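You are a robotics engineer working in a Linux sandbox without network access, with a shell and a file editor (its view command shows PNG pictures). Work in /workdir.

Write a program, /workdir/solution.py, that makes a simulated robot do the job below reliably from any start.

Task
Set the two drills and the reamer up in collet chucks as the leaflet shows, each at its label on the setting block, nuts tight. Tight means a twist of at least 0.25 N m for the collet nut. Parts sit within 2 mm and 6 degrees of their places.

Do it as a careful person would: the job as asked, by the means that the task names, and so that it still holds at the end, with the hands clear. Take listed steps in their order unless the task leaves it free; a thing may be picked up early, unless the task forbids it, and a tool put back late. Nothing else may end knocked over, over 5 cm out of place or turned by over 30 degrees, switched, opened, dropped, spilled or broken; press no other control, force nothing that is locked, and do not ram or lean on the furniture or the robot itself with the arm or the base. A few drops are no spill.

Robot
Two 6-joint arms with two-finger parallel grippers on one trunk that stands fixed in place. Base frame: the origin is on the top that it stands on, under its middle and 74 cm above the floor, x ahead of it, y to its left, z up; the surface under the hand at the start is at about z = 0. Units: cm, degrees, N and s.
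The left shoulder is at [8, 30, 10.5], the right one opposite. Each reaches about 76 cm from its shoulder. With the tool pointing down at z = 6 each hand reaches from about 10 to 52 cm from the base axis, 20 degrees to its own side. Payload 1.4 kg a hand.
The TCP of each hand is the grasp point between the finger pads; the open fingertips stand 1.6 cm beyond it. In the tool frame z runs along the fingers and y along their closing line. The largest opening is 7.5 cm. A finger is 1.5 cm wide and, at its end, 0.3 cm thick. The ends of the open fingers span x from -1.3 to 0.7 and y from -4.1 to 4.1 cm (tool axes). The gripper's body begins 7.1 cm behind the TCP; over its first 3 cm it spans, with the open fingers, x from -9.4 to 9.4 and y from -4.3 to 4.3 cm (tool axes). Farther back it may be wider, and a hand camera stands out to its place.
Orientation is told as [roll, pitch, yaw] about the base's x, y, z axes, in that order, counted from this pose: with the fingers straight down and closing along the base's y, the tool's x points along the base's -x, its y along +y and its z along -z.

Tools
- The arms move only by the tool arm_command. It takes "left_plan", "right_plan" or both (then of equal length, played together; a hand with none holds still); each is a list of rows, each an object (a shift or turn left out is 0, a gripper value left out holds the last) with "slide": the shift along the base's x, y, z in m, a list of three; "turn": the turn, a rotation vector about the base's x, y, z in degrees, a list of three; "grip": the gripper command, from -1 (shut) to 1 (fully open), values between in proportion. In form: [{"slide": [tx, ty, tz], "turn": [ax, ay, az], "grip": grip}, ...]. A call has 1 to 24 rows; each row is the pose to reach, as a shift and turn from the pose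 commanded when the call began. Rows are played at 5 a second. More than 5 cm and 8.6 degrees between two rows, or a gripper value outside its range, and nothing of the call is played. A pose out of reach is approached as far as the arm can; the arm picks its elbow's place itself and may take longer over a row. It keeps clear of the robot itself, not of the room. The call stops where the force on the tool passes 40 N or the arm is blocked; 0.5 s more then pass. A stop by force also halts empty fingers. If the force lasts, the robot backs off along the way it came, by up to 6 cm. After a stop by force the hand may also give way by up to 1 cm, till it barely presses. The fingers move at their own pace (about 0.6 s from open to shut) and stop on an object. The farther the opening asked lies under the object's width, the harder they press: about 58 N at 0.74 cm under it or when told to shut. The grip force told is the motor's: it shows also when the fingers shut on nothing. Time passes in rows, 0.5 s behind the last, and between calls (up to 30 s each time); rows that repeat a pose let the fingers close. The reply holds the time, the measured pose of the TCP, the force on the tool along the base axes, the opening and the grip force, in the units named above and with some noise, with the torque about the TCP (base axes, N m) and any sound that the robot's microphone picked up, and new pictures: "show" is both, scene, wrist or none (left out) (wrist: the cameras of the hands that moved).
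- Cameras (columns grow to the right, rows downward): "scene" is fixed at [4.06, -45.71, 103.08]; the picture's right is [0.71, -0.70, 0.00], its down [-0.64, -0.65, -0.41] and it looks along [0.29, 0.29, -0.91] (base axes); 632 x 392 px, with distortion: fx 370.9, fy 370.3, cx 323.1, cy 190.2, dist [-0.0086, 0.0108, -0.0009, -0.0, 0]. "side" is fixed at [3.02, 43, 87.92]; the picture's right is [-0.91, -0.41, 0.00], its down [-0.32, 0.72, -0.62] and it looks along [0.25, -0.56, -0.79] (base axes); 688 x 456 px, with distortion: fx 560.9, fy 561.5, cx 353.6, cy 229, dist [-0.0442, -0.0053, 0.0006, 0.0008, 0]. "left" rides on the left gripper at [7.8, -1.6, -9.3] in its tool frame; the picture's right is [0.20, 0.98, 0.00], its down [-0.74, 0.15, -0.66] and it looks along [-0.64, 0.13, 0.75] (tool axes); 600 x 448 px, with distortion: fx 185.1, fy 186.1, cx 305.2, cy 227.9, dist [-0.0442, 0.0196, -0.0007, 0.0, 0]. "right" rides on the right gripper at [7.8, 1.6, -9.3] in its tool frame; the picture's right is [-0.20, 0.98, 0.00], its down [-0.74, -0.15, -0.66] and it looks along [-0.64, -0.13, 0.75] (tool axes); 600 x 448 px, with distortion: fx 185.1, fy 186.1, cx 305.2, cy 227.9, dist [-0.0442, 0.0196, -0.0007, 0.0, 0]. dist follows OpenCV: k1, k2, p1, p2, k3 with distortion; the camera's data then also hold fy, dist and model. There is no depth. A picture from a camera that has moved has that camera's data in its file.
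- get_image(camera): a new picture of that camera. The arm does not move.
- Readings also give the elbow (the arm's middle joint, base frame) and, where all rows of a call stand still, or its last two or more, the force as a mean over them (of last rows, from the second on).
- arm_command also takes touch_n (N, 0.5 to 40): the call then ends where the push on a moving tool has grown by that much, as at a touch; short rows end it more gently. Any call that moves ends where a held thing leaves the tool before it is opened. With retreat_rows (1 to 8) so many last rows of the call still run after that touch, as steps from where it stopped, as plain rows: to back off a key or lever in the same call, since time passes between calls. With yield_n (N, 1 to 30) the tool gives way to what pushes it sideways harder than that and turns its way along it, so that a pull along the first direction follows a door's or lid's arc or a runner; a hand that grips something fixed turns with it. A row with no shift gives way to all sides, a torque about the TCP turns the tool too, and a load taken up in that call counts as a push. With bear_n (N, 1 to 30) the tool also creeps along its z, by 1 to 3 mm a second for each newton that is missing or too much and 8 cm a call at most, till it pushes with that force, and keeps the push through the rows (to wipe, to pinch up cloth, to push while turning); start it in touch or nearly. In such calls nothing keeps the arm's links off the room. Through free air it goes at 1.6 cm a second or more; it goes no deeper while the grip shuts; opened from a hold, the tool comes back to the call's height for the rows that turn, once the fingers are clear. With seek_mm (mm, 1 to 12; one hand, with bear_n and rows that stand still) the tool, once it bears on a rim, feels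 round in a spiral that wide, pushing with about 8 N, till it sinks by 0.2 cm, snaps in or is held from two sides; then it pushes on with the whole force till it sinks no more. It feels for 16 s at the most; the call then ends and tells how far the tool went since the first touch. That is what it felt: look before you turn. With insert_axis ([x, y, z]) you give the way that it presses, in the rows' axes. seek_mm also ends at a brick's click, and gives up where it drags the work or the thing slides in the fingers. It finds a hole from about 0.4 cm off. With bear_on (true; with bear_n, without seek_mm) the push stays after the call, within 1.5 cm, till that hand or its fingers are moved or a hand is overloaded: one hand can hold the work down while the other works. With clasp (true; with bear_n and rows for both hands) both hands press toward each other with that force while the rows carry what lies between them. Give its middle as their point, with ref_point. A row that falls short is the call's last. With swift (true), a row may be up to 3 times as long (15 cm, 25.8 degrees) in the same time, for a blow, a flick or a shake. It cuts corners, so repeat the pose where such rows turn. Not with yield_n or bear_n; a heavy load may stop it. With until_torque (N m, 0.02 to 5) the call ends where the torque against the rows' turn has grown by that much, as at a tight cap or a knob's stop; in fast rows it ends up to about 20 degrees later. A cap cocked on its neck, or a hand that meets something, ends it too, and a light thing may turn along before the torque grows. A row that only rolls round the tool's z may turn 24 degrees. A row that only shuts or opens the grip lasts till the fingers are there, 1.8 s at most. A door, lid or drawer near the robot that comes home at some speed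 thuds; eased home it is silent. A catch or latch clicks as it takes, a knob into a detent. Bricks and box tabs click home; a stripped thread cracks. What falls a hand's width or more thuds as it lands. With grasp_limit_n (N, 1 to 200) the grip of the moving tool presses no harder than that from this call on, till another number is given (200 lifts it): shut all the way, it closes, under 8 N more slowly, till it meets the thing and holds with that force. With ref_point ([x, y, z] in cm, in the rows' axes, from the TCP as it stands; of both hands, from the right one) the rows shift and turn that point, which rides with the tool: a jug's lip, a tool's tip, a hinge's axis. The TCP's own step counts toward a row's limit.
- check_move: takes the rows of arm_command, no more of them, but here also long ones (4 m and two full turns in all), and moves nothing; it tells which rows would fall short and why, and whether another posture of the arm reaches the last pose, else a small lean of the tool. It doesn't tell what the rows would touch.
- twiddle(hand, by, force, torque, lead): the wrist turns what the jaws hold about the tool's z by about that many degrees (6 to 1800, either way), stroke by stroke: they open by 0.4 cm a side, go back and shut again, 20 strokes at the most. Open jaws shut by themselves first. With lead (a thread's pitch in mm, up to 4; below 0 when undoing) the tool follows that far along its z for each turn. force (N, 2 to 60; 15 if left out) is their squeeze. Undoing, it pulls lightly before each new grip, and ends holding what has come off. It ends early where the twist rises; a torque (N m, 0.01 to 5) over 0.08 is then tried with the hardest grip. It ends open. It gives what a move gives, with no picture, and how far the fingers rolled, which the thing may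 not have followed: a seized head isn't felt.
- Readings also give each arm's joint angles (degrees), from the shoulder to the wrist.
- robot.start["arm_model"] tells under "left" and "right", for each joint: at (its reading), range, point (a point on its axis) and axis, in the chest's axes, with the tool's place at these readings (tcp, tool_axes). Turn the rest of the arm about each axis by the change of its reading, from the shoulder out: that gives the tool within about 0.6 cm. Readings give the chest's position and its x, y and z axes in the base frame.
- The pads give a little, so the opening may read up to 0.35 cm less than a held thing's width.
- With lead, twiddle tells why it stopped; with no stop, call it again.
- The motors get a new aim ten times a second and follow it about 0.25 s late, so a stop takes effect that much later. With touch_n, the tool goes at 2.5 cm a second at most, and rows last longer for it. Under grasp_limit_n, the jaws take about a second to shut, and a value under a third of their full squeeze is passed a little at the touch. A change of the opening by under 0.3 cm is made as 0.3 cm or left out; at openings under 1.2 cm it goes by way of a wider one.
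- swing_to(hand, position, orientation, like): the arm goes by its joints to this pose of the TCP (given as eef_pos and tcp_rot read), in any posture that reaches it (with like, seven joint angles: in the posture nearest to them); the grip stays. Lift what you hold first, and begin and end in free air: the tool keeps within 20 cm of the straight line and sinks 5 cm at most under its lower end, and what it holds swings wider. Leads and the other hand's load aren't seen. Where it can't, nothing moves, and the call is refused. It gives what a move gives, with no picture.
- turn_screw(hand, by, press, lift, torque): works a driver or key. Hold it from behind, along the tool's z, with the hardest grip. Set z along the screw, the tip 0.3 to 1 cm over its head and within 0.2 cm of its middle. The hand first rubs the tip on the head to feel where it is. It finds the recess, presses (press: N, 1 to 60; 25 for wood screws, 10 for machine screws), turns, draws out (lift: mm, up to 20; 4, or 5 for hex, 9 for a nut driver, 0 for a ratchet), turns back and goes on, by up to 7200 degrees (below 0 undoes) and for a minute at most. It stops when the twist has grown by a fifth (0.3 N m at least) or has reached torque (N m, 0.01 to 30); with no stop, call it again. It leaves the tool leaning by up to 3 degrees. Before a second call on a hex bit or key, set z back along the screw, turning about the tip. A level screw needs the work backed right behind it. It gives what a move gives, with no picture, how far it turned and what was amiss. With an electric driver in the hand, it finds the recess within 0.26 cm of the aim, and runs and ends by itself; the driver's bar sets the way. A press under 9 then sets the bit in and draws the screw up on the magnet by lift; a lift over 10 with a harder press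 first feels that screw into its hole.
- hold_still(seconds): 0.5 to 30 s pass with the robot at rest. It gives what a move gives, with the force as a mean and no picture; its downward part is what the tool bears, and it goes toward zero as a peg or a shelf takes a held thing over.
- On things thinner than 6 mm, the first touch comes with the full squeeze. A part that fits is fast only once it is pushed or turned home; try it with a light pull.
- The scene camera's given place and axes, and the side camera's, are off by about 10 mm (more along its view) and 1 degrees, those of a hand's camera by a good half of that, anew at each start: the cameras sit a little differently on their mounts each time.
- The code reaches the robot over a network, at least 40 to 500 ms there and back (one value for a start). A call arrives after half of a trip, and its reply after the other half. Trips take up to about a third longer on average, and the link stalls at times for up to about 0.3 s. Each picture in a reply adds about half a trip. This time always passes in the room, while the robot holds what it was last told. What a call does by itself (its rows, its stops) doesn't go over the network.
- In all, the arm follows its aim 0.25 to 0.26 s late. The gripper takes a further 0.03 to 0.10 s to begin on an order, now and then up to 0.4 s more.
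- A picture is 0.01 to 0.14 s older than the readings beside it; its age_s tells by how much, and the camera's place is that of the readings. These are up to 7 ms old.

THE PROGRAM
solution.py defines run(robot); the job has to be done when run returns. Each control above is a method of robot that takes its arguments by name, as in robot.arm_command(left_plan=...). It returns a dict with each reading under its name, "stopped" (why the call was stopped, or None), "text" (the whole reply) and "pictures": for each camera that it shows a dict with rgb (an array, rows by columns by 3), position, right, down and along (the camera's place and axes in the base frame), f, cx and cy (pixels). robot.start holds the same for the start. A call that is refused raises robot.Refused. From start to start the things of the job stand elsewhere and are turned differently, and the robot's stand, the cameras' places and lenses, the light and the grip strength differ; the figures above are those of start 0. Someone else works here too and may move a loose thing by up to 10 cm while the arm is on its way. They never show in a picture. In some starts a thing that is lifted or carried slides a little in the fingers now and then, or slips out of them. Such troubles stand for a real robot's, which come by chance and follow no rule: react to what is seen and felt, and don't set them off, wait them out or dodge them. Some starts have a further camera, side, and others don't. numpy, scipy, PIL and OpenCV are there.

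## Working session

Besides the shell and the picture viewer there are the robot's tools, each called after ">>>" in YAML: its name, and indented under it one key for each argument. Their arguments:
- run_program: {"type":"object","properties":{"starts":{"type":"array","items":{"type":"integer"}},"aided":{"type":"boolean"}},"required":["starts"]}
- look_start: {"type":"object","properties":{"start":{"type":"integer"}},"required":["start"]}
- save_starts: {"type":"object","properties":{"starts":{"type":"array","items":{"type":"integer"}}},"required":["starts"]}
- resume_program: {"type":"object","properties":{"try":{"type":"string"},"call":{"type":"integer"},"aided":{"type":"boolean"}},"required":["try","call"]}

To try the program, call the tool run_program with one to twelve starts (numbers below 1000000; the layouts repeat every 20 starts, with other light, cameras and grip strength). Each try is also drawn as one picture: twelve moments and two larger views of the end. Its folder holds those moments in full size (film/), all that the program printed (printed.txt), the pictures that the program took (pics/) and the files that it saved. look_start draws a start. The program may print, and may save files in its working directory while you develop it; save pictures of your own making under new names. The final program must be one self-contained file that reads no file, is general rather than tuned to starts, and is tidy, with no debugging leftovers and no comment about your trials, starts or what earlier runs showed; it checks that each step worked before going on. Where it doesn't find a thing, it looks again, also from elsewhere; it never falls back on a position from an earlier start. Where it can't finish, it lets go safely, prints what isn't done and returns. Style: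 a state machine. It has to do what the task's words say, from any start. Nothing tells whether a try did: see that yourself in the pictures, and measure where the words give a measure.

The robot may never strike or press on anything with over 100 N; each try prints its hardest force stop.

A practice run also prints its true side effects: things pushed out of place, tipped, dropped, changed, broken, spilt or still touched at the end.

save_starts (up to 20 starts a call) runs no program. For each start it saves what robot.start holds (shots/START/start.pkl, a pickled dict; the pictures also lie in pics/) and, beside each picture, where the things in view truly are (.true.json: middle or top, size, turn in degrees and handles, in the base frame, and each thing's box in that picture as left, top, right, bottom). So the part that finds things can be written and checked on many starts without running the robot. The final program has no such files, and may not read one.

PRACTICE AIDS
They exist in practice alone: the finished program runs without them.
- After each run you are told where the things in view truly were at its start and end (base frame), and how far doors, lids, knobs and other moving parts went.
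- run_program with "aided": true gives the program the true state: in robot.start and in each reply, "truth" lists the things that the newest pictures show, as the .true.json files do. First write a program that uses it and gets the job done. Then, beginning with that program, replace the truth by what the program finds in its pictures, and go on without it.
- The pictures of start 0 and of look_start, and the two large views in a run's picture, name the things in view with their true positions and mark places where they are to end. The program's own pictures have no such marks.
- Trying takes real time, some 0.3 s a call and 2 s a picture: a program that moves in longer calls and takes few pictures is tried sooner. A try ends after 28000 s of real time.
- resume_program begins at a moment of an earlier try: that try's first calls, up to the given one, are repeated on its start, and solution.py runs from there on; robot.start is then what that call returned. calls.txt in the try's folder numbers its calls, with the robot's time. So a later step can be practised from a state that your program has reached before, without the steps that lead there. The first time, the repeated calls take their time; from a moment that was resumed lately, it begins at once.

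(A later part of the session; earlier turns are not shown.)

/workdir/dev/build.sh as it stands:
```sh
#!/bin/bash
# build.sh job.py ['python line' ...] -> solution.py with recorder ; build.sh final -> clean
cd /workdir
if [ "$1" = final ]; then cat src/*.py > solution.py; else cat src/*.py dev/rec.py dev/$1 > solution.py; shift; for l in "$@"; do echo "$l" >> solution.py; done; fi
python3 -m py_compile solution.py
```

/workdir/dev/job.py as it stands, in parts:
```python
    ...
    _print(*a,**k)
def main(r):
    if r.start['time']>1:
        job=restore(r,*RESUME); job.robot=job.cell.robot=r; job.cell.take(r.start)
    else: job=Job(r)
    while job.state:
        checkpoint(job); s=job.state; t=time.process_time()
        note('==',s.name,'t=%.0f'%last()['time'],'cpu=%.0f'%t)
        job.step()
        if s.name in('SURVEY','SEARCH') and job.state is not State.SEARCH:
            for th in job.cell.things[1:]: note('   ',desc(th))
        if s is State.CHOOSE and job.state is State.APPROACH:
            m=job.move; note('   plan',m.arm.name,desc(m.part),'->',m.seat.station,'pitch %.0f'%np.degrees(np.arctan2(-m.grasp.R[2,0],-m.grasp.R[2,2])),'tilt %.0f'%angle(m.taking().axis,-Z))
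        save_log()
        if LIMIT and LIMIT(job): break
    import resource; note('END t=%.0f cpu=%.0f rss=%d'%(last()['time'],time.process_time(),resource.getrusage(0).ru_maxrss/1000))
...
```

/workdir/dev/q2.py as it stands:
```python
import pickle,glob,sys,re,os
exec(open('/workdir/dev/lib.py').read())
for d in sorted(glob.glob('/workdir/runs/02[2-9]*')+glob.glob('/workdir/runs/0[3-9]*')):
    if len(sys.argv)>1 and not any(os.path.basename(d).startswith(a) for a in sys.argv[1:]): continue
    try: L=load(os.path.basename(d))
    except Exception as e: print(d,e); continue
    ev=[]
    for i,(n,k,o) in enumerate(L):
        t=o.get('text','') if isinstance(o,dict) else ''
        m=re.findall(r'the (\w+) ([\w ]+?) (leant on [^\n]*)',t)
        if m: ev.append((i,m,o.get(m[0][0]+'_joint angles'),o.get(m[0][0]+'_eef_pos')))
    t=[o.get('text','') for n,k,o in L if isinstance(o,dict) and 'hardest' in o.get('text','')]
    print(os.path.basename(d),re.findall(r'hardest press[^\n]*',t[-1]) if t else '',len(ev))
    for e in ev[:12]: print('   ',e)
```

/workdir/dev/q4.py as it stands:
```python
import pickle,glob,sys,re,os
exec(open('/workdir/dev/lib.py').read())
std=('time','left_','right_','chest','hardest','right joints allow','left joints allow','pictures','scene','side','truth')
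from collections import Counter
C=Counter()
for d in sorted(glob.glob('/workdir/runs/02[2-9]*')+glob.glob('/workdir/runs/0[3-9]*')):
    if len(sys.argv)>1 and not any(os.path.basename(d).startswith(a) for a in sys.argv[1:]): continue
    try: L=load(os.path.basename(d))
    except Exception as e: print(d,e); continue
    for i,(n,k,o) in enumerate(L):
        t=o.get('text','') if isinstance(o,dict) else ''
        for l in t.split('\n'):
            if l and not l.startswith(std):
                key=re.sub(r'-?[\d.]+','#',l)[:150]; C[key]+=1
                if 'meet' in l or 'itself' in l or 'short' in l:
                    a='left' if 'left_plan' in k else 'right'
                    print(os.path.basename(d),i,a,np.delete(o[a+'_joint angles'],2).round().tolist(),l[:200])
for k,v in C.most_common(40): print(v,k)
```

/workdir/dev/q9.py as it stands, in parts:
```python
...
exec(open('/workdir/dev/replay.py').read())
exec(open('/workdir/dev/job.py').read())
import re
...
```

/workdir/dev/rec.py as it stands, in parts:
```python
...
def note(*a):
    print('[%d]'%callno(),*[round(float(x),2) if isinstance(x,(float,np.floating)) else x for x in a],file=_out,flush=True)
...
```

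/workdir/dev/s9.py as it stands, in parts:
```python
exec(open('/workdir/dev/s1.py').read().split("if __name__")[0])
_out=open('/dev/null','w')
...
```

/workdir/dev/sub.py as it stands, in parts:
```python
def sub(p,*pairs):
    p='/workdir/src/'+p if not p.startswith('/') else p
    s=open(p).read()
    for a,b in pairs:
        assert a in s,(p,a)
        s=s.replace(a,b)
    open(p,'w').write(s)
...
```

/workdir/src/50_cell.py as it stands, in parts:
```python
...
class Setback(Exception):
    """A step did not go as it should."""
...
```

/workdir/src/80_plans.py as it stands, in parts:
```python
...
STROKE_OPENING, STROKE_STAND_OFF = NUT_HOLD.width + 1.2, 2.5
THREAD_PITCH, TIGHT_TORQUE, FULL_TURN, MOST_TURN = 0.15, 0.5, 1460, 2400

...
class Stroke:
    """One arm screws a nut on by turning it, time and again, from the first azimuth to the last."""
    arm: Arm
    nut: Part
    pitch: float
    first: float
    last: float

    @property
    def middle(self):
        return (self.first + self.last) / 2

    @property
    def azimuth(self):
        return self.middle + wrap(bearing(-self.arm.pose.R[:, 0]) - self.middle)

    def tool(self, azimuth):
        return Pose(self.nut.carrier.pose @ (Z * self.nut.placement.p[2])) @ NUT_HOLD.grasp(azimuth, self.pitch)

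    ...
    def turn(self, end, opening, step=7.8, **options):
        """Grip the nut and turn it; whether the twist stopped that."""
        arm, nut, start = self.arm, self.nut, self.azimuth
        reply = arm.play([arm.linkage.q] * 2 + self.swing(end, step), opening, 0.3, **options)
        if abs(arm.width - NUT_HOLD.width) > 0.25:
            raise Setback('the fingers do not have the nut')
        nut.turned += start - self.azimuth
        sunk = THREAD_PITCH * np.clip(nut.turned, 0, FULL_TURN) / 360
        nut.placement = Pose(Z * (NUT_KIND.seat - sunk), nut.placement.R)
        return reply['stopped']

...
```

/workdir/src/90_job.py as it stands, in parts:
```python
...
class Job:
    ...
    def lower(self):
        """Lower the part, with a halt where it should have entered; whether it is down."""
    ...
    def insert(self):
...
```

```bash
cd /workdir; cat > /tmp/t.py <<'E'
import sys; sys.path.insert(0,'/workdir/dev')
from sub import *
sub('80_plans.py',("""    last: float

    @property
    def middle""","""    last: float
    count: int = 0

    @property
    def middle"""),
("""        arm, nut, start = self.arm, self.nut, self.azimuth
""","""        arm, nut, start = self.arm, self.nut, self.azimuth
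        self.count += 1
        if self.count > MOST_STROKES:
            raise Setback('the nut does not get tight')
"""),
("THREAD_PITCH, TIGHT_TORQUE, FULL_TURN, MOST_TURN = 0.15, 0.5, 1460, 2400","THREAD_PITCH, TIGHT_TORQUE, FULL_TURN, MOST_TURN, MOST_STROKES = 0.15, 0.5, 1460, 2400, 200"))
sub('/workdir/dev/job.py',("def main(r):","""_Exc=Exception
def _guard(name):
    f=getattr(Job,name)
    def g(s):
        try: return f(s)
        except Setback: raise
        except _Exc:
            traceback.print_exc(file=_out); note('!!CRASH'); raise
    setattr(Job,name,g)
for _s in State: _guard(_s.name.lower())
def main(r):"""))
E
python3 /tmp/t.py; cat dev/s9.py dev/p2.py dev/sum.sh dev/brief.sh; (time timeout 500 python3 dev/s9.py 027_start175 026_start177 027_start185 ) 2>&1 | tail -20 & (time timeout 500 python3 dev/p2.py 0 5 13) 2>&1 | tail -50; wait
```

```text
exec(open('/workdir/dev/s1.py').read().split("if __name__")[0])
_out=open('/dev/null','w')
for run in sys.argv[1:]:
    try: job,rp=surveyed(run)
    except Stop as e: _print(run,'stop',e); continue
    sc=job.scout; lead=sc.find_parts()
    T=truth_of(rp.L[:10]); t=lead is not None and min(T,key=lambda t:apart(np.array(t['centre']),lead))
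    bad=[]
    for p in job.chart.loose:
        d=min([apart(np.array(q['centre']),p.centre) for q in T if q['name'].endswith(p.name)],default=99)
        if d>1.5: bad.append((p.name,round(d,1)))
    _print(run,[p.name for p in job.chart.missing],lead,t and (t['name'],t['centre']),'BAD' if bad else '',bad,flush=True)
exec(open('/workdir/dev/lib.py').read())
W=pickle.load(open('/workdir/dev/worlds.pkl','rb'))
def build(n):
    st=pickle.load(open(f'/workdir/shots/{n}/start.pkl','rb')); job=Job(Fake(st)); ch=job.chart; cell=job.cell
    for name,p,R in W[n]:
        if name in ('block','chuck stand','drill stand','leaflet'): ch.fixed[SHAPES.get(name,BLOCK)]=cell.add(name,SHAPES.get(name,BLOCK),Pose(p,R),np.zeros(6))
        else:
            part=[q for q in ch.parts if q.shape is SHAPES[name] and q not in cell.things][0]; part.put(Pose(p,R),np.zeros(6)); cell.things.append(part)
    return job
def describe(job,m):
    arm=m.arm; a=m.taking(); q=arm.linkage.joints_for(a); pl=job.planner
    m.part.put(m.grasp.inverse,np.zeros(6),arm.linkage); arm.held=m.part; m=pl.destination(m,False)
    b=m.placing(0); q2=arm.linkage.joints_for(b)
    pitch=np.degrees(np.arctan2(-m.grasp.R[2,0],-m.grasp.R[2,2]))
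    arm.held=None; m.part.put(m.seat.pose(m.spin),np.zeros(6)); m.part.station=m.seat.station
    if not m.seat.carrier: m.part.put(m.seat.settled,np.zeros(6))
    if m.seat.carrier: m.part.put(m.seat.carrier.pose.inverse@m.part.pose,np.zeros(6),m.seat.carrier)
    return '%s%s %s%.0f(%.0f,%.0f)'%(m.part.name[:2]+('' if m.seat.carrier else '[%.1f%s%s]'%(m.hold.height,'e'*(m.hold.roll>0),'t'*(m.hold.play<1))),('P' if m.seat.carrier else 'R') if m.seat.station is None else m.seat.station,arm.name[0],pitch,slack(q),slack(q2))
def plan(job,n,until=None):
    out=[]
    for i in range(n):
        try: s=job.choose()
        except Setback as e: out.append('FAIL '+str(e)); break
        if s is State.FINISH: break
        if s is State.TIGHTEN:
            nut=job.chart.slack_nuts[0]; p=job.planner.stroke(nut); out.append('T(%s%d,%d)'%(p[0].name[0],p[1],p[2]-p[3]) if p else 'TFAIL'); nut.tight=True
        else: out.append(describe(job,job.move))
    return out
if __name__=='__main__':
  for n in map(int,sys.argv[1:]):
    job=build(n); t0=time.time(); out=plan(job,int(os.environ.get("N",22)))
    print(n,'%.0fs'%(time.time()-t0),' '.join(out),flush=True)
#!/bin/bash
# sum.sh RUNNO : irregular events
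for d in /workdir/runs/$1*; do echo == $(basename $d); grep '!!\|!seek\|!back\|!other\|!drop\|END\|Error'"${X:+\\|$X}" $d/notes.txt | sed -e 's/  */ /g' -e 's/true-est/T/' -e 's/\[ /[/g' -e 's/ \]/]/g' -e 's/has slipped out of the fingers/SLIP/'| cut -c1-${W:-110}; done
#!/bin/bash
# brief.sh RUN [from to] : compact notes
awk -v a=${2:-0} -v b=${3:-99999} '{n=substr($1,2,length($1)-2)+0} n>=a&&n<=b' /workdir/runs/$1/notes.txt | grep -v '^\[[0-9]*\]     [a-z]' | sed -e 's/  */ /g' -e 's/true-est/T/' -e 's/\[ /[/g' -e 's/ \]/]/g' -e 's/stopped in row/row/' -e 's/ cpu=[0-9]*$//' | cut -c1-${W:-150}
Traceback (most recent call last):
  File "/workdir/dev/p2.py", line 31, in <module>
    job=build(n); t0=time.time(); out=plan(job,int(os.environ.get("N",22)))
                                      ~~~~^^^^^^^^^^^^^^^^^^^^^^^^^^^^^^^^^
  File "/workdir/dev/p2.py", line 26, in plan
    nut=job.chart.slack_nuts[0]; p=job.planner.stroke(nut); out.append('T(%s%d,%d)'%(p[0].name[0],p[1],p[2]-p[3]) if p else 'TFAIL'); nut.tight=True
                                                                                     ~^^^
TypeError: 'Stroke' object is not subscriptable

real	0m52.677s
user	0m51.172s
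sys	0m0.159s
027_start175 ['chuck'] [51.66  9.49  2.3 ] ('collet chuck', [52.2, 9.1, 2.4])  []
026_start177 ['large collet'] [ 25.87 -47.96   1.13] ('large collet', [25.4, -48.0, 1.1])  []
027_start185 ['chuck'] [23.    4.57  2.3 ] ('collet chuck', [21.6, 4.9, 2.1])  []

real	0m54.340s
user	0m51.018s
sys	0m1.425s
```

```bash
cd /workdir; sed -i "s/(p\[0\].name\[0\],p\[1\],p\[2\]-p\[3\])/(p.arm.name[0],p.pitch,p.first-p.last)/" dev/p2.py; timeout 300 python3 dev/p2.py 13 2>&1 | tail; dev/build.sh job.py "LIMIT=lambda job: last()['time']>3000 or job.setbacks>=10"; rm -rf /tmp/src_029; cp -r src /tmp/src_029; df -h /workdir | tail -1
```

```text
13 18s ch2 r15(22,35) ch1 r15(17,35) ch[4.8]R l105(15,21) ch0 l53(25,23) me2 r15(39,29) sm1 r15(47,30) la0 r15(43,29) re2 r15(32,25) tw1 r25(38,36) sp0 r15(30,25) nu2 r25(37,38) T(r0,130) nu1 r35(23,46) T(r15,130) nu0 r35(22,47) T(r0,150)
/dev/vda        252G   14G   68G  18% /
```

>>> run_program:
  starts: [175,205,217,218,200,209,210,213]
  aided: true

```text
start 175: the program ran to its end; ended at 1197 s after 388 calls; force stops 0; side effects: none; picture: runs/029_start175/film.png
truly, at the start (base frame, cm): collet chuck middle [26.6, 30.9, 4.5], turned 26.0 degrees; large collet middle [19.9, -43.9, 1.8], turned -131.0 degrees; spot drill middle [44.9, -50.7, 5.7], turned -81.0 degrees; collet chuck middle [52.2, 9.1, 2.4], turned 76.0 degrees; small collet middle [26.8, -53.7, 1.8], turned 107.0 degrees; twist drill middle [43.0, -38.4, 5.7], turned -81.0 degrees; collet chuck middle [37.8, -1.0, 5.0], turned 22.0 degrees; medium collet middle [20.2, -34.5, 1.8], turned 126.0 degrees; reamer middle [43.9, -44.5, 5.7], turned -81.0 degrees; collet nut middle [19.0, 24.0, 1.3], turned 10.0 degrees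; collet nut middle [15.9, 4.4, 1.3], turned -139.0 degrees; collet nut middle [19.4, -5.7, 1.3], turned -90.0 degrees; drill stand middle [41.0, -45.0, 1.7], turned -81.0 degrees; chuck stand middle [42.3, 10.6, 2.3], turned -102.0 degrees; safety goggles middle [64.0, 35.0, 3.7], turned -70.0 degrees; leaflet middle [65.7, -11.1, 13.3], turned -93.0 degrees
truly, at the end (base frame, cm): collet chuck middle [31.0, -18.0, 5.3], turned -92.0 degrees; large collet middle [31.0, -9.4, 9.2], turned -20.0 degrees; spot drill middle [31.0, -9.5, 11.7], turned -17.0 degrees; collet chuck middle [31.0, -9.5, 5.3], turned 88.0 degrees; small collet middle [31.0, -18.0, 9.2], turned 157.0 degrees; twist drill middle [31.0, -18.0, 11.7], turned -45.0 degrees; collet chuck middle [31.0, -26.5, 5.3], turned -92.0 degrees; medium collet middle [31.0, -26.5, 9.2], turned -154.0 degrees; reamer middle [31.0, -26.6, 11.7], turned -58.0 degrees; collet nut middle [31.0, -9.5, 10.0], turned -105.0 degrees; collet nut middle [31.0, -26.5, 10.0], turned 135.0 degrees; collet nut middle [31.0, -18.0, 10.0], turned -163.0 degrees; drill stand middle [41.0, -45.0, 1.7], turned -81.0 degrees
approach: the chuck is not where it was
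grasp: the hand does not get to the chuck
approach: the small collet is not where it was
approach: the nut is not where it was
grasp: the hand does not get to the nut

start 205: the program ran to its end; ended at 631 s after 251 calls; force stops 1, the hardest at 50 N; side effects: tl tool0 is still touched; tl caddy is still touched; picture: runs/029_start205/film.png
truly, at the start (base frame, cm): collet chuck middle [51.2, 11.3, 4.5], turned 167.0 degrees; large collet middle [30.0, -46.4, 2.2], turned -108.0 degrees; spot drill middle [33.9, -54.2, 5.7], turned -108.0 degrees; collet chuck middle [21.6, 4.9, 2.1], turned 85.0 degrees; small collet middle [13.0, -56.4, 1.8], turned 90.0 degrees; twist drill middle [37.6, -42.4, 5.7], turned -108.0 degrees; collet chuck middle [41.1, -16.7, 4.5], turned 34.0 degrees; medium collet middle [16.4, -33.0, 1.8], turned -31.0 degrees; reamer middle [35.7, -48.3, 5.7], turned -108.0 degrees; collet nut middle [17.0, 20.4, 1.3], turned 30.0 degrees; collet nut middle [15.8, 9.3, 1.3], turned 161.0 degrees; collet nut middle [15.2, -0.6, 1.3], turned 55.0 degrees; drill stand middle [32.9, -47.4, 1.7], turned -108.0 degrees; safety goggles middle [59.0, 30.0, 3.7], turned -70.0 degrees; chuck stand middle [33.8, 9.5, 2.3], turned -94.0 degrees; leaflet middle [58.6, -30.3, 13.3], turned -83.0 degrees
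truly, at the end (base frame, cm): collet chuck middle [26.0, -23.0, 5.3], turned 90.0 degrees; large collet middle [26.0, -14.5, 9.2], turned -58.0 degrees; spot drill middle [34.0, -20.6, 12.5], turned 153.0 degrees; collet chuck middle [26.0, -14.5, 5.3], turned -89.0 degrees; small collet middle [25.9, -23.0, 9.2], turned -176.0 degrees; twist drill middle [25.9, -23.0, 11.7], turned -76.0 degrees; collet chuck middle [26.0, -31.5, 5.3], turned 90.0 degrees; medium collet middle [26.0, -31.4, 9.2], turned 168.0 degrees; reamer middle [26.0, -31.4, 11.7], turned -83.0 degrees; collet nut middle [17.0, 20.4, 1.3], turned 30.0 degrees; collet nut middle [15.8, 9.3, 1.3], turned 161.0 degrees; collet nut middle [15.2, -0.6, 1.3], turned 55.0 degrees; drill stand middle [35.6, -37.7, 1.7], turned -96.0 degrees; leaflet middle [58.6, -30.3, 13.3], turned -83.0 degrees; chuck stand middle [33.8, 9.5, 2.3], turned -94.0 degrees
carry: the medium collet has slipped out of the fingers
carry: the medium collet has slipped out of the fingers
grasp: the medium collet is not between the fingers
carry: the right arm was held up on its way
carry: the right arm was held up on its way
carry: the right arm was held up on its way
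carry: no free way for the right arm
carry: no free way for the right arm
carry: no free way for the right arm
carry: no free way for the right arm
carry: no free way for the right arm
carry: no free way for the right arm
carry: no free way for the right arm

start 217: the program ran to its end; ended at 958 s after 317 calls; force stops 0; side effects: none; picture: runs/029_start217/film.png
truly, at the start (base frame, cm): collet chuck middle [46.4, 17.8, 4.5], turned 122.0 degrees; large collet middle [25.4, -48.0, 1.1], turned -138.0 degrees; spot drill middle [35.0, -56.8, 5.7], turned -101.0 degrees; collet chuck middle [46.8, 9.3, 4.5], turned -90.0 degrees; small collet middle [16.0, -62.0, 1.8], turned -72.0 degrees; twist drill middle [37.5, -44.6, 5.7], turned -101.0 degrees; collet chuck middle [41.1, -4.9, 4.5], turned 176.0 degrees; medium collet middle [22.0, -37.7, 1.8], turned 63.0 degrees; reamer middle [36.2, -50.7, 5.7], turned -101.0 degrees; collet nut middle [22.9, 23.4, 1.3], turned -62.0 degrees; collet nut middle [13.9, 3.8, 1.3], turned 63.0 degrees; collet nut middle [9.5, -6.5, 1.3], turned -79.0 degrees; drill stand middle [33.3, -50.1, 1.7], turned -101.0 degrees; safety goggles middle [59.0, 35.0, 3.7], turned -70.0 degrees; chuck stand middle [34.0, 12.0, 2.3], turned -90.0 degrees; leaflet middle [56.1, -19.0, 13.3], turned -87.0 degrees
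truly, at the end (base frame, cm): collet chuck middle [26.0, -18.0, 5.3], turned 88.0 degrees; large collet middle [26.0, -9.4, 9.2], turned -1.0 degrees; spot drill middle [26.0, -9.5, 11.7], turned -16.0 degrees; collet chuck middle [26.0, -9.5, 5.3], turned -92.0 degrees; small collet middle [26.0, -18.0, 9.2], turned 34.0 degrees; twist drill middle [26.0, -18.0, 11.7], turned -42.0 degrees; collet chuck middle [26.0, -26.5, 5.3], turned 88.0 degrees; medium collet middle [26.0, -26.5, 9.2], turned 135.0 degrees; reamer middle [26.0, -26.5, 11.7], turned -61.0 degrees; collet nut middle [26.0, -9.5, 10.0], turned -161.0 degrees; collet nut middle [26.0, -26.5, 10.0], turned -24.0 degrees; collet nut middle [26.0, -18.0, 10.0], turned -136.0 degrees; drill stand middle [33.3, -50.1, 1.7], turned -101.0 degrees

start 218: the program ran to its end; ended at 1039 s after 376 calls; force stops 0; side effects: none; picture: runs/029_start218/film.png
truly, at the start (base frame, cm): collet chuck middle [52.4, 17.4, 4.5], turned -114.0 degrees; large collet middle [11.8, -50.3, 1.8], turned -144.0 degrees; spot drill middle [46.6, -47.7, 5.7], turned -62.0 degrees; collet chuck middle [38.1, 14.9, 5.1], turned -92.0 degrees; small collet middle [28.6, -57.5, 1.8], turned 14.0 degrees; twist drill middle [40.8, -36.7, 5.7], turned -62.0 degrees; collet chuck middle [42.5, 4.2, 5.0], turned -126.0 degrees; medium collet middle [16.2, -27.0, 1.8], turned -14.0 degrees; reamer middle [43.7, -42.2, 5.7], turned -62.0 degrees; collet nut middle [28.5, 24.1, 1.3], turned 18.0 degrees; collet nut middle [18.0, 11.2, 1.3], turned 106.0 degrees; collet nut middle [18.4, -11.9, 1.3], turned -28.0 degrees; drill stand middle [41.1, -43.6, 1.7], turned -62.0 degrees; chuck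 stand middle [38.1, 14.9, 2.3], turned -92.0 degrees; safety goggles middle [64.0, 35.0, 3.7], turned -70.0 degrees; leaflet middle [64.3, -18.9, 13.3], turned -84.0 degrees
truly, at the end (base frame, cm): collet chuck middle [31.0, -18.0, 5.3], turned -92.0 degrees; large collet middle [31.0, -9.5, 9.2], turned -32.0 degrees; spot drill middle [31.0, -9.5, 11.7], turned -6.0 degrees; collet chuck middle [31.0, -26.5, 5.3], turned -92.0 degrees; twist drill middle [31.0, -18.0, 11.7], turned -30.0 degrees; collet chuck middle [31.0, -9.5, 5.3], turned 88.0 degrees; medium collet middle [31.0, -26.5, 9.2], turned 164.0 degrees; reamer middle [31.0, -26.5, 11.7], turned -23.0 degrees; collet nut middle [31.0, -9.5, 10.0], turned -47.0 degrees; collet nut middle [31.0, -26.5, 10.0], turned 16.0 degrees; collet nut middle [31.0, -18.0, 10.0], turned -58.0 degrees; drill stand middle [41.1, -43.6, 1.7], turned -63.0 degrees; chuck stand middle [38.1, 14.8, 2.3], turned -92.0 degrees
grasp: the chuck is not between the fingers
approach: the chuck is not where it was

start 200: the program ran to its end; ended at 1145 s after 395 calls; force stops 0; side effects: none; picture: runs/029_start200/film.png
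truly, at the start (base frame, cm): collet chuck middle [46.1, 18.6, 5.1], turned -111.0 degrees; large collet middle [19.3, -49.2, 1.8], turned 59.0 degrees; spot drill middle [43.9, -54.8, 5.7], turned -80.0 degrees; collet chuck middle [52.5, 0.5, 2.4], turned 78.0 degrees; small collet middle [19.4, -56.2, 1.8], turned 115.0 degrees; twist drill middle [41.8, -42.6, 5.7], turned -80.0 degrees; collet chuck middle [37.5, -6.8, 2.4], turned 38.0 degrees; medium collet middle [13.9, -41.8, 1.8], turned -141.0 degrees; reamer middle [42.9, -48.7, 5.7], turned -80.0 degrees; collet nut middle [12.4, 9.1, 1.3], turned 178.0 degrees; collet nut middle [26.6, 11.8, 1.3], turned -85.0 degrees; collet nut middle [14.7, -4.7, 1.3], turned 28.0 degrees; chuck stand middle [43.3, 11.4, 2.3], turned -111.0 degrees; drill stand middle [39.9, -49.2, 1.7], turned -80.0 degrees; safety goggles middle [64.0, 35.0, 3.7], turned -70.0 degrees; notebook middle [61.0, -68.0, 0.7], turned -102.0 degrees
truly, at the end (base frame, cm): collet chuck middle [31.0, -26.5, 5.3], turned -92.0 degrees; large collet middle [31.0, -9.4, 9.2], turned 161.0 degrees; spot drill middle [31.0, -9.5, 11.7], turned -16.0 degrees; collet chuck middle [31.0, -9.5, 5.3], turned 88.0 degrees; small collet middle [31.0, -18.0, 9.2], turned -162.0 degrees; twist drill middle [31.0, -18.0, 11.7], turned -34.0 degrees; collet chuck middle [31.0, -18.0, 5.3], turned -92.0 degrees; medium collet middle [31.0, -26.5, 9.2], turned -43.0 degrees; reamer middle [31.0, -26.5, 11.7], turned -57.0 degrees; collet nut middle [31.0, -26.5, 10.0], turned 89.0 degrees; collet nut middle [31.0, -9.5, 10.0], turned -120.0 degrees; collet nut middle [31.0, -18.0, 10.0], turned -52.0 degrees; drill stand middle [39.9, -49.2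, 1.7], turned -80.0 degrees
grasp: the hand does not get to the chuck

start 209: the program ran to its end; ended at 832 s after 304 calls; force stops 0; side effects: none; picture: runs/029_start209/film.png
truly, at the start (base frame, cm): collet chuck middle [26.3, 29.8, 4.5], turned 116.0 degrees; large collet middle [21.2, -53.6, 1.8], turned 9.0 degrees; spot drill middle [35.5, -56.9, 5.7], turned -92.0 degrees; collet chuck middle [25.5, 14.4, 4.5], turned 173.0 degrees; small collet middle [22.3, -47.6, 1.8], turned 102.0 degrees; twist drill middle [36.0, -44.5, 5.7], turned -92.0 degrees; collet chuck middle [39.7, -4.6, 5.1], turned -75.0 degrees; medium collet middle [26.4, -41.9, 1.8], turned -93.0 degrees; reamer middle [35.7, -50.7, 5.7], turned -92.0 degrees; collet nut middle [16.8, 18.3, 1.3], turned -14.0 degrees; collet nut middle [20.9, -5.6, 1.3], turned 4.0 degrees; collet nut middle [27.1, -3.1, 1.3], turned 3.0 degrees; drill stand middle [32.7, -50.6, 1.7], turned -92.0 degrees; safety goggles middle [59.0, 30.0, 3.7], turned -70.0 degrees; chuck stand middle [37.7, 2.9, 2.3], turned -75.0 degrees; leaflet middle [60.9, -28.5, 13.3], turned -90.0 degrees
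truly, at the end (base frame, cm): collet chuck middle [26.0, -14.5, 5.3], turned 88.0 degrees; large collet middle [26.0, -14.5, 9.2], turned 106.0 degrees; spot drill middle [26.0, -14.5, 11.7], turned -13.0 degrees; collet chuck middle [26.0, -31.5, 5.3], turned 88.0 degrees; small collet middle [26.0, -23.0, 9.2], turned 177.0 degrees; twist drill middle [26.0, -23.0, 11.7], turned -42.0 degrees; collet chuck middle [26.0, -23.0, 5.3], turned -92.0 degrees; medium collet middle [26.0, -31.5, 9.2], turned -83.0 degrees; reamer middle [26.0, -31.5, 11.7], turned -67.0 degrees; collet nut middle [26.0, -31.5, 10.0], turned -116.0 degrees; collet nut middle [26.0, -14.5, 10.0], turned -23.0 degrees; collet nut middle [26.0, -23.0, 10.0], turned -45.0 degrees; drill stand middle [32.7, -50.6, 1.7], turned -92.0 degrees

start 210: the program ran to its end; ended at 873 s after 316 calls; force stops 0; side effects: none; picture: runs/029_start210/film.png
truly, at the start (base frame, cm): collet chuck middle [47.8, 14.6, 4.5], turned -59.0 degrees; large collet middle [30.9, -43.8, 1.8], turned 23.0 degrees; spot drill middle [38.6, -52.4, 5.7], turned -104.0 degrees; collet chuck middle [39.0, 12.0, 5.1], turned -90.0 degrees; small collet middle [25.6, -47.6, 1.8], turned 14.0 degrees; twist drill middle [41.8, -40.4, 5.7], turned -104.0 degrees; collet chuck middle [41.2, -5.6, 4.5], turned 50.0 degrees; medium collet middle [23.3, -40.3, 1.8], turned 94.0 degrees; reamer middle [40.2, -46.4, 5.7], turned -104.0 degrees; collet nut middle [14.7, 23.7, 1.3], turned 142.0 degrees; collet nut middle [23.6, 3.6, 1.3], turned 82.0 degrees; collet nut middle [21.2, -3.9, 1.3], turned 50.0 degrees; drill stand middle [37.3, -45.6, 1.7], turned -104.0 degrees; chuck stand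 middle [39.0, 12.0, 2.3], turned -90.0 degrees; safety goggles middle [64.0, 35.0, 3.7], turned -70.0 degrees; leaflet middle [61.8, -20.0, 13.3], turned -94.0 degrees
truly, at the end (base frame, cm): collet chuck middle [31.0, -9.5, 5.3], turned -92.0 degrees; large collet middle [31.0, -9.5, 9.2], turned 77.0 degrees; spot drill middle [31.0, -9.5, 11.7], turned -38.0 degrees; collet chuck middle [31.0, -18.0, 5.3], turned -92.0 degrees; small collet middle [31.0, -18.0, 9.2], turned 81.0 degrees; twist drill middle [31.0, -18.0, 11.7], turned -67.0 degrees; collet chuck middle [31.0, -26.5, 5.3], turned 88.0 degrees; medium collet middle [31.0, -26.5, 9.2], turned 131.0 degrees; reamer middle [31.0, -26.5, 11.7], turned -69.0 degrees; collet nut middle [31.0, -9.5, 10.0], turned 7.0 degrees; collet nut middle [31.0, -26.5, 10.0], turned 8.0 degrees; collet nut middle [31.0, -18.0, 10.0], turned 33.0 degrees; drill stand middle [37.3, -45.6, 1.7], turned -105.0 degrees

start 213: the program ran to its end; ended at 1118 s after 412 calls; force stops 0; side effects: none; picture: runs/029_start213/film.png
truly, at the start (base frame, cm): collet chuck middle [53.8, 11.2, 2.1], turned 90.0 degrees; large collet middle [35.7, -44.9, 2.2], turned -112.0 degrees; spot drill middle [38.9, -53.0, 5.7], turned -112.0 degrees; collet chuck middle [35.6, 5.6, 5.0], turned -96.0 degrees; small collet middle [24.6, -50.4, 1.8], turned 42.0 degrees; twist drill middle [43.6, -41.5, 5.7], turned -112.0 degrees; collet chuck middle [39.5, -3.7, 5.1], turned -96.0 degrees; medium collet middle [19.4, -47.4, 1.8], turned -124.0 degrees; reamer middle [41.2, -47.2, 5.7], turned -112.0 degrees; collet nut middle [20.2, 24.1, 1.3], turned -101.0 degrees; collet nut middle [27.0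, 22.1, 1.3], turned 32.0 degrees; collet nut middle [21.9, 10.4, 1.3], turned -166.0 degrees; drill stand middle [38.4, -46.1, 1.7], turned -112.0 degrees; safety goggles middle [64.0, 35.0, 3.7], turned -70.0 degrees; chuck stand middle [40.3, 4.0, 2.3], turned -96.0 degrees; notebook middle [61.0, -68.0, 0.7], turned -102.0 degrees
truly, at the end (base frame, cm): collet chuck middle [31.0, -9.5, 5.3], turned 88.0 degrees; large collet middle [31.0, -9.5, 9.2], turned -45.0 degrees; spot drill middle [31.0, -9.5, 11.7], turned -48.0 degrees; collet chuck middle [31.0, -18.0, 5.3], turned 88.0 degrees; small collet middle [31.0, -18.0, 9.2], turned 110.0 degrees; twist drill middle [31.0, -18.0, 11.7], turned -73.0 degrees; collet chuck middle [31.0, -26.5, 5.3], turned -92.0 degrees; medium collet middle [31.0, -26.5, 9.2], turned -61.0 degrees; reamer middle [31.0, -26.5, 11.7], turned -74.0 degrees; collet nut middle [31.0, -18.0, 10.0], turned -177.0 degrees; collet nut middle [31.0, -9.5, 10.0], turned -27.0 degrees; collet nut middle [31.0, -26.5, 10.0], turned 119.0 degrees; drill stand middle [38.4, -46.1, 1.7], turned -112.0 degrees
approach: the chuck is not where it was
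```

```bash
cd /workdir; W=170 dev/brief.sh 029_start205 200 260; python3 dev/q2.py 029; python3 dev/q4.py 029
```

```text
[200] load [0.03 4.95 0.19] F [0.4 0.15 0.08] w 0.86
[201] play p [26.7 -31.14 17.06] w 0.86 F [0.1 0. -0.5] T [0.02 0. 0.]
[202] load [0.05 3.78 0.32] 0.72 F [0.1 0. -0.5] w 0.86
[203] stopped: row 10 (right hand): the force on the tool changed by as much as was asked; the
[203] play p [26.64 -31.18 13.21] w 0.86 F [-0.6 -0.1 -0.2] T [0.01 0.05 0.03]
[204] load [0.07 -0.07 0.51] 4.57 F [-0.6 -0.1 -0.2] w 0.86
[204] == RELEASE t=532
[205] grip p [26.61 -31.13 13.18] w 2.98 F [-0.09 0.34 -0.01] T [0. 0.02 -0.02]
[206] track r reamer [26.66 -31.12 11.81] yaw -90.8 tilt 0.9 T [-0.66 -0.28 -0.11] yaw -83.0 tilt 0 sup 0.65 len 118 off 0.8
[208] track l reamer [26.63 -31.12 11.81] yaw -90.8 tilt 1.0 T [-0.63 -0.28 -0.11] yaw -83.0 tilt 0 sup 0.81 len 82 off 0.3
[208] == CHOOSE t=539
[208] plan right twist drill [39. -41.17 5.55] yaw 0.1 tilt 0.1 T [-0.7 -0.33 0.15] yaw -111.0 tilt 0 -> 1 pitch 25 tilt 25
[208] == APPROACH t=539
[211] track r twist drill [39. -41.22 5.55] yaw 0.1 tilt 0.2 T [-0.7 -0.28 0.15] yaw -111.0 tilt 0 sup 0.75 len 111 off 0.4
[211] resemblance twist drill 0.42
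[211] == GRASP t=551
[212] track r twist drill [39.01 -41.23 5.55] yaw 0.1 tilt 0.4 T [-0.71 -0.27 0.15] yaw -111.0 tilt 0 sup 0.73 len 136 off 1.1
[212] resemblance twist drill 0.39
[213] play p [39.05 -41.33 7.31] w 2.78 F [-0.13 -0.3 0.26] T [-0.03 -0.04 -0.01]
[214] grip p [39.12 -41.22 7.25] w 0.67 F [-1.12 0.7 0.63] T [0.01 -0.01 -0.01]
[215] == CARRY t=558
[218] watch [-7.48 20.68 8.19]
[220] track l twist drill [26.84 -22.8 17.89] yaw 35.0 tilt 1.3 T [-0.54 -0.3 0.01] yaw -78.0 tilt 1 sup 0.97 len 69 off 1.3
[220] == INSERT t=569
[224] load [0.02 4.86 0.07] F [0.79 0.72 0.3] w 0.67
[225] play p [26.52 -22.55 17.05] w 0.67 F [-0.2 0.3 0.2] T [-0.02 -0.03 0.01]
[226] load [0.03 3.86 0.05] 0.64 F [-0.2 0.3 0.2] w 0.67
[227] play p [26.54 -22.65 16.65] w 0.67 F [0. 0.3 1.1] T [-0.01 0.04 -0.04]
[228] load [0.01 3.47 0.18] 1.03 F [0. 0.3 1.1] w 0.67
[228] == RELEASE t=576
[229] grip p [26.55 -22.61 16.63] w 2.77 F [0.41 0.14 0.38] T [0.01 -0.01 0.01]
[230] track r twist drill [26.59 -22.67 11.63] yaw -87.6 tilt 0.2 T [-0.69 -0.33 0.07] yaw -76.0 tilt 0 sup 0.63 len 92 off 1.1
[232] track l twist drill [26.53 -22.68 11.64] yaw -87.7 tilt 0.2 T [-0.63 -0.32 0.06] yaw -76.0 tilt 0 sup 0.70 len 89 off 0.9
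[232] == CHOOSE t=584
[232] plan right spot drill [35.54 -53.08 5.55] yaw 0.1 tilt 0.1 T [-0.74 -0.32 0.15] yaw -106.0 tilt 0 -> 0 pitch 15 tilt 15
[232] == APPROACH t=584
[235] track r spot drill [35.39 -52.92 5.54] yaw 0.1 tilt 2.3 T [-0.59 -0.48 0.16] yaw -106.0 tilt 0 sup 0.77 len 106 off 1.3
[235] resemblance spot drill 0.61
[235] == GRASP t=595
[236] track r spot drill [35.39 -52.91 5.53] yaw 0.1 tilt 2.4 T [-0.59 -0.49 0.17] yaw -106.0 tilt 0 sup 0.80 len 133 off 0.9
[236] resemblance spot drill 0.58
[237] play p [35.33 -52.85 7.32] w 3.2 F [-0.24 0.14 0.26] T [0.01 -0.01 -0.02]
[238] grip p [35.33 -52.85 7.31] w 1.08 F [0.47 0.02 0.29] T [0.02 -0.02 0.02]
[239] == CARRY t=602
[240] !! carry: the right arm was held up on its way
[240] == RECOVER t=606
[240] == CARRY t=606
[241] !! carry: the right arm was held up on its way
[241] == RECOVER t=609
[241] == CARRY t=609
[244] watch [-18.75 16.04 9.61]
[246] track l spot drill [27.02 -11.42 17.74] yaw 122.4 tilt 27.7 T [-0.72 -1.38 -2.24] yaw 14.0 tilt 27 sup 0.86 len 80 off 4.2
[246] == CARRY t=617
[246] !other seat None False
[251] stopped: row 20 (right hand): the force on the tool passed its limit at 50 N (the readin
[251] !! carry: the right arm was held up on its way
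[251] == RECOVER t=631
[251] == CARRY t=631
[251] !other seat None False
[251] !! carry: no free way for the right arm
[251] == RECOVER t=631
[251] == CARRY t=631
[251] !other seat None False
[251] !! carry: no free way for the right arm
[251] == RECOVER t=631
[251] == CARRY t=631
[251] !other seat None False
[251] !! carry: no free way for the right arm
[251] == RECOVER t=631
[251] == CARRY t=631
[251] !other seat None False
[251] !! carry: no free way for the right arm
[251] == RECOVER t=631
[251] == CARRY t=631
[251] !other seat None False
[251] !! carry: no free way for the right arm
[251] == RECOVER t=631
[251] == CARRY t=631
[251] !other seat None False
[251] !! carry: no free way for the right arm
[251] == RECOVER t=631
[251] == CARRY t=631
[251] !other seat None False
[251] !! carry: no free way for the right arm
[251] END t=631 cpu=121 rss=378
029_start175  0
029_start200  0
029_start205 [] 0
029_start209  0
029_start210  0
029_start213  0
029_start217  0
029_start218  0
029_start175 342 right [80.0, 50.0, 52.0, 50.0, 91.0, -1.0] right hand out of reach, approached as far as the arm can: row 3 (row 3: the arm would meet the other arm; short by 0.4 cm and 0.0 degrees)
029_start175 343 right [80.0, 50.0, 52.0, 50.0, 91.0, -1.0] right hand out of reach, approached as far as the arm can: row 1 (row 1: the arm would meet the other arm; short by 0.5 cm and 0.0 degrees)
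029_start175 344 right [80.0, 50.0, 52.0, 50.0, 91.0, -1.0] right hand out of reach, approached as far as the arm can: row 1 (row 1: the arm would meet the other arm; short by 0.5 cm and 0.0 degrees)
029_start205 242 right [39.0, -6.0, 93.0, 75.0, 78.0, -36.0] right hand out of reach, approached as far as the arm can: row 1 (row 1: joint 4 at its end (1 is at the shoulder); short by 0.8 cm and 0.0 degrees)
029_start205 249 right [39.0, -6.0, 92.0, 76.0, 78.0, -36.0] right hand out of reach, approached as far as the arm can: row 1 (row 1: joint 4 at its end (1 is at the shoulder); short by 2.0 cm and 0.0 degrees)
029_start205 250 right [34.0, -5.0, 92.0, 76.0, 74.0, -33.0] right hand out of reach, approached as far as the arm can: row 2 (row 2: joint 4 at its end (1 is at the shoulder); short by 0.7 cm and 8.0 degrees)
299 taken
52 stopped in row # (right hand): the force on the tool changed by as much as was asked; the commanded pose now lies on the row's line, as far along as t
21 stopped in row # (right hand): the torque grew by the amount asked; the commanded pose is now the measured one
19 stopped in row # (left hand): the force on the tool changed by as much as was asked; the commanded pose now lies on the row's line, as far along as th
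3 right hand out of reach, approached as far as the arm can: row # (row #: the arm would meet the other arm; short by # cm and # degrees)
3 right hand out of reach, approached as far as the arm can: row # (row #: joint # at its end (# is at the shoulder); short by # cm and # degrees)
2 stopped in row # (right hand): the held thing left the tool; the commanded pose is now the measured one
1 heard: thud
1 stops so far: #, the hardest at # N
1 stopped in row # (right hand): the force on the tool passed its limit at # N (the readings are from after the stop); the commanded pose is now the mea
1 the left tool went since the first touch: [#, #, #]
```

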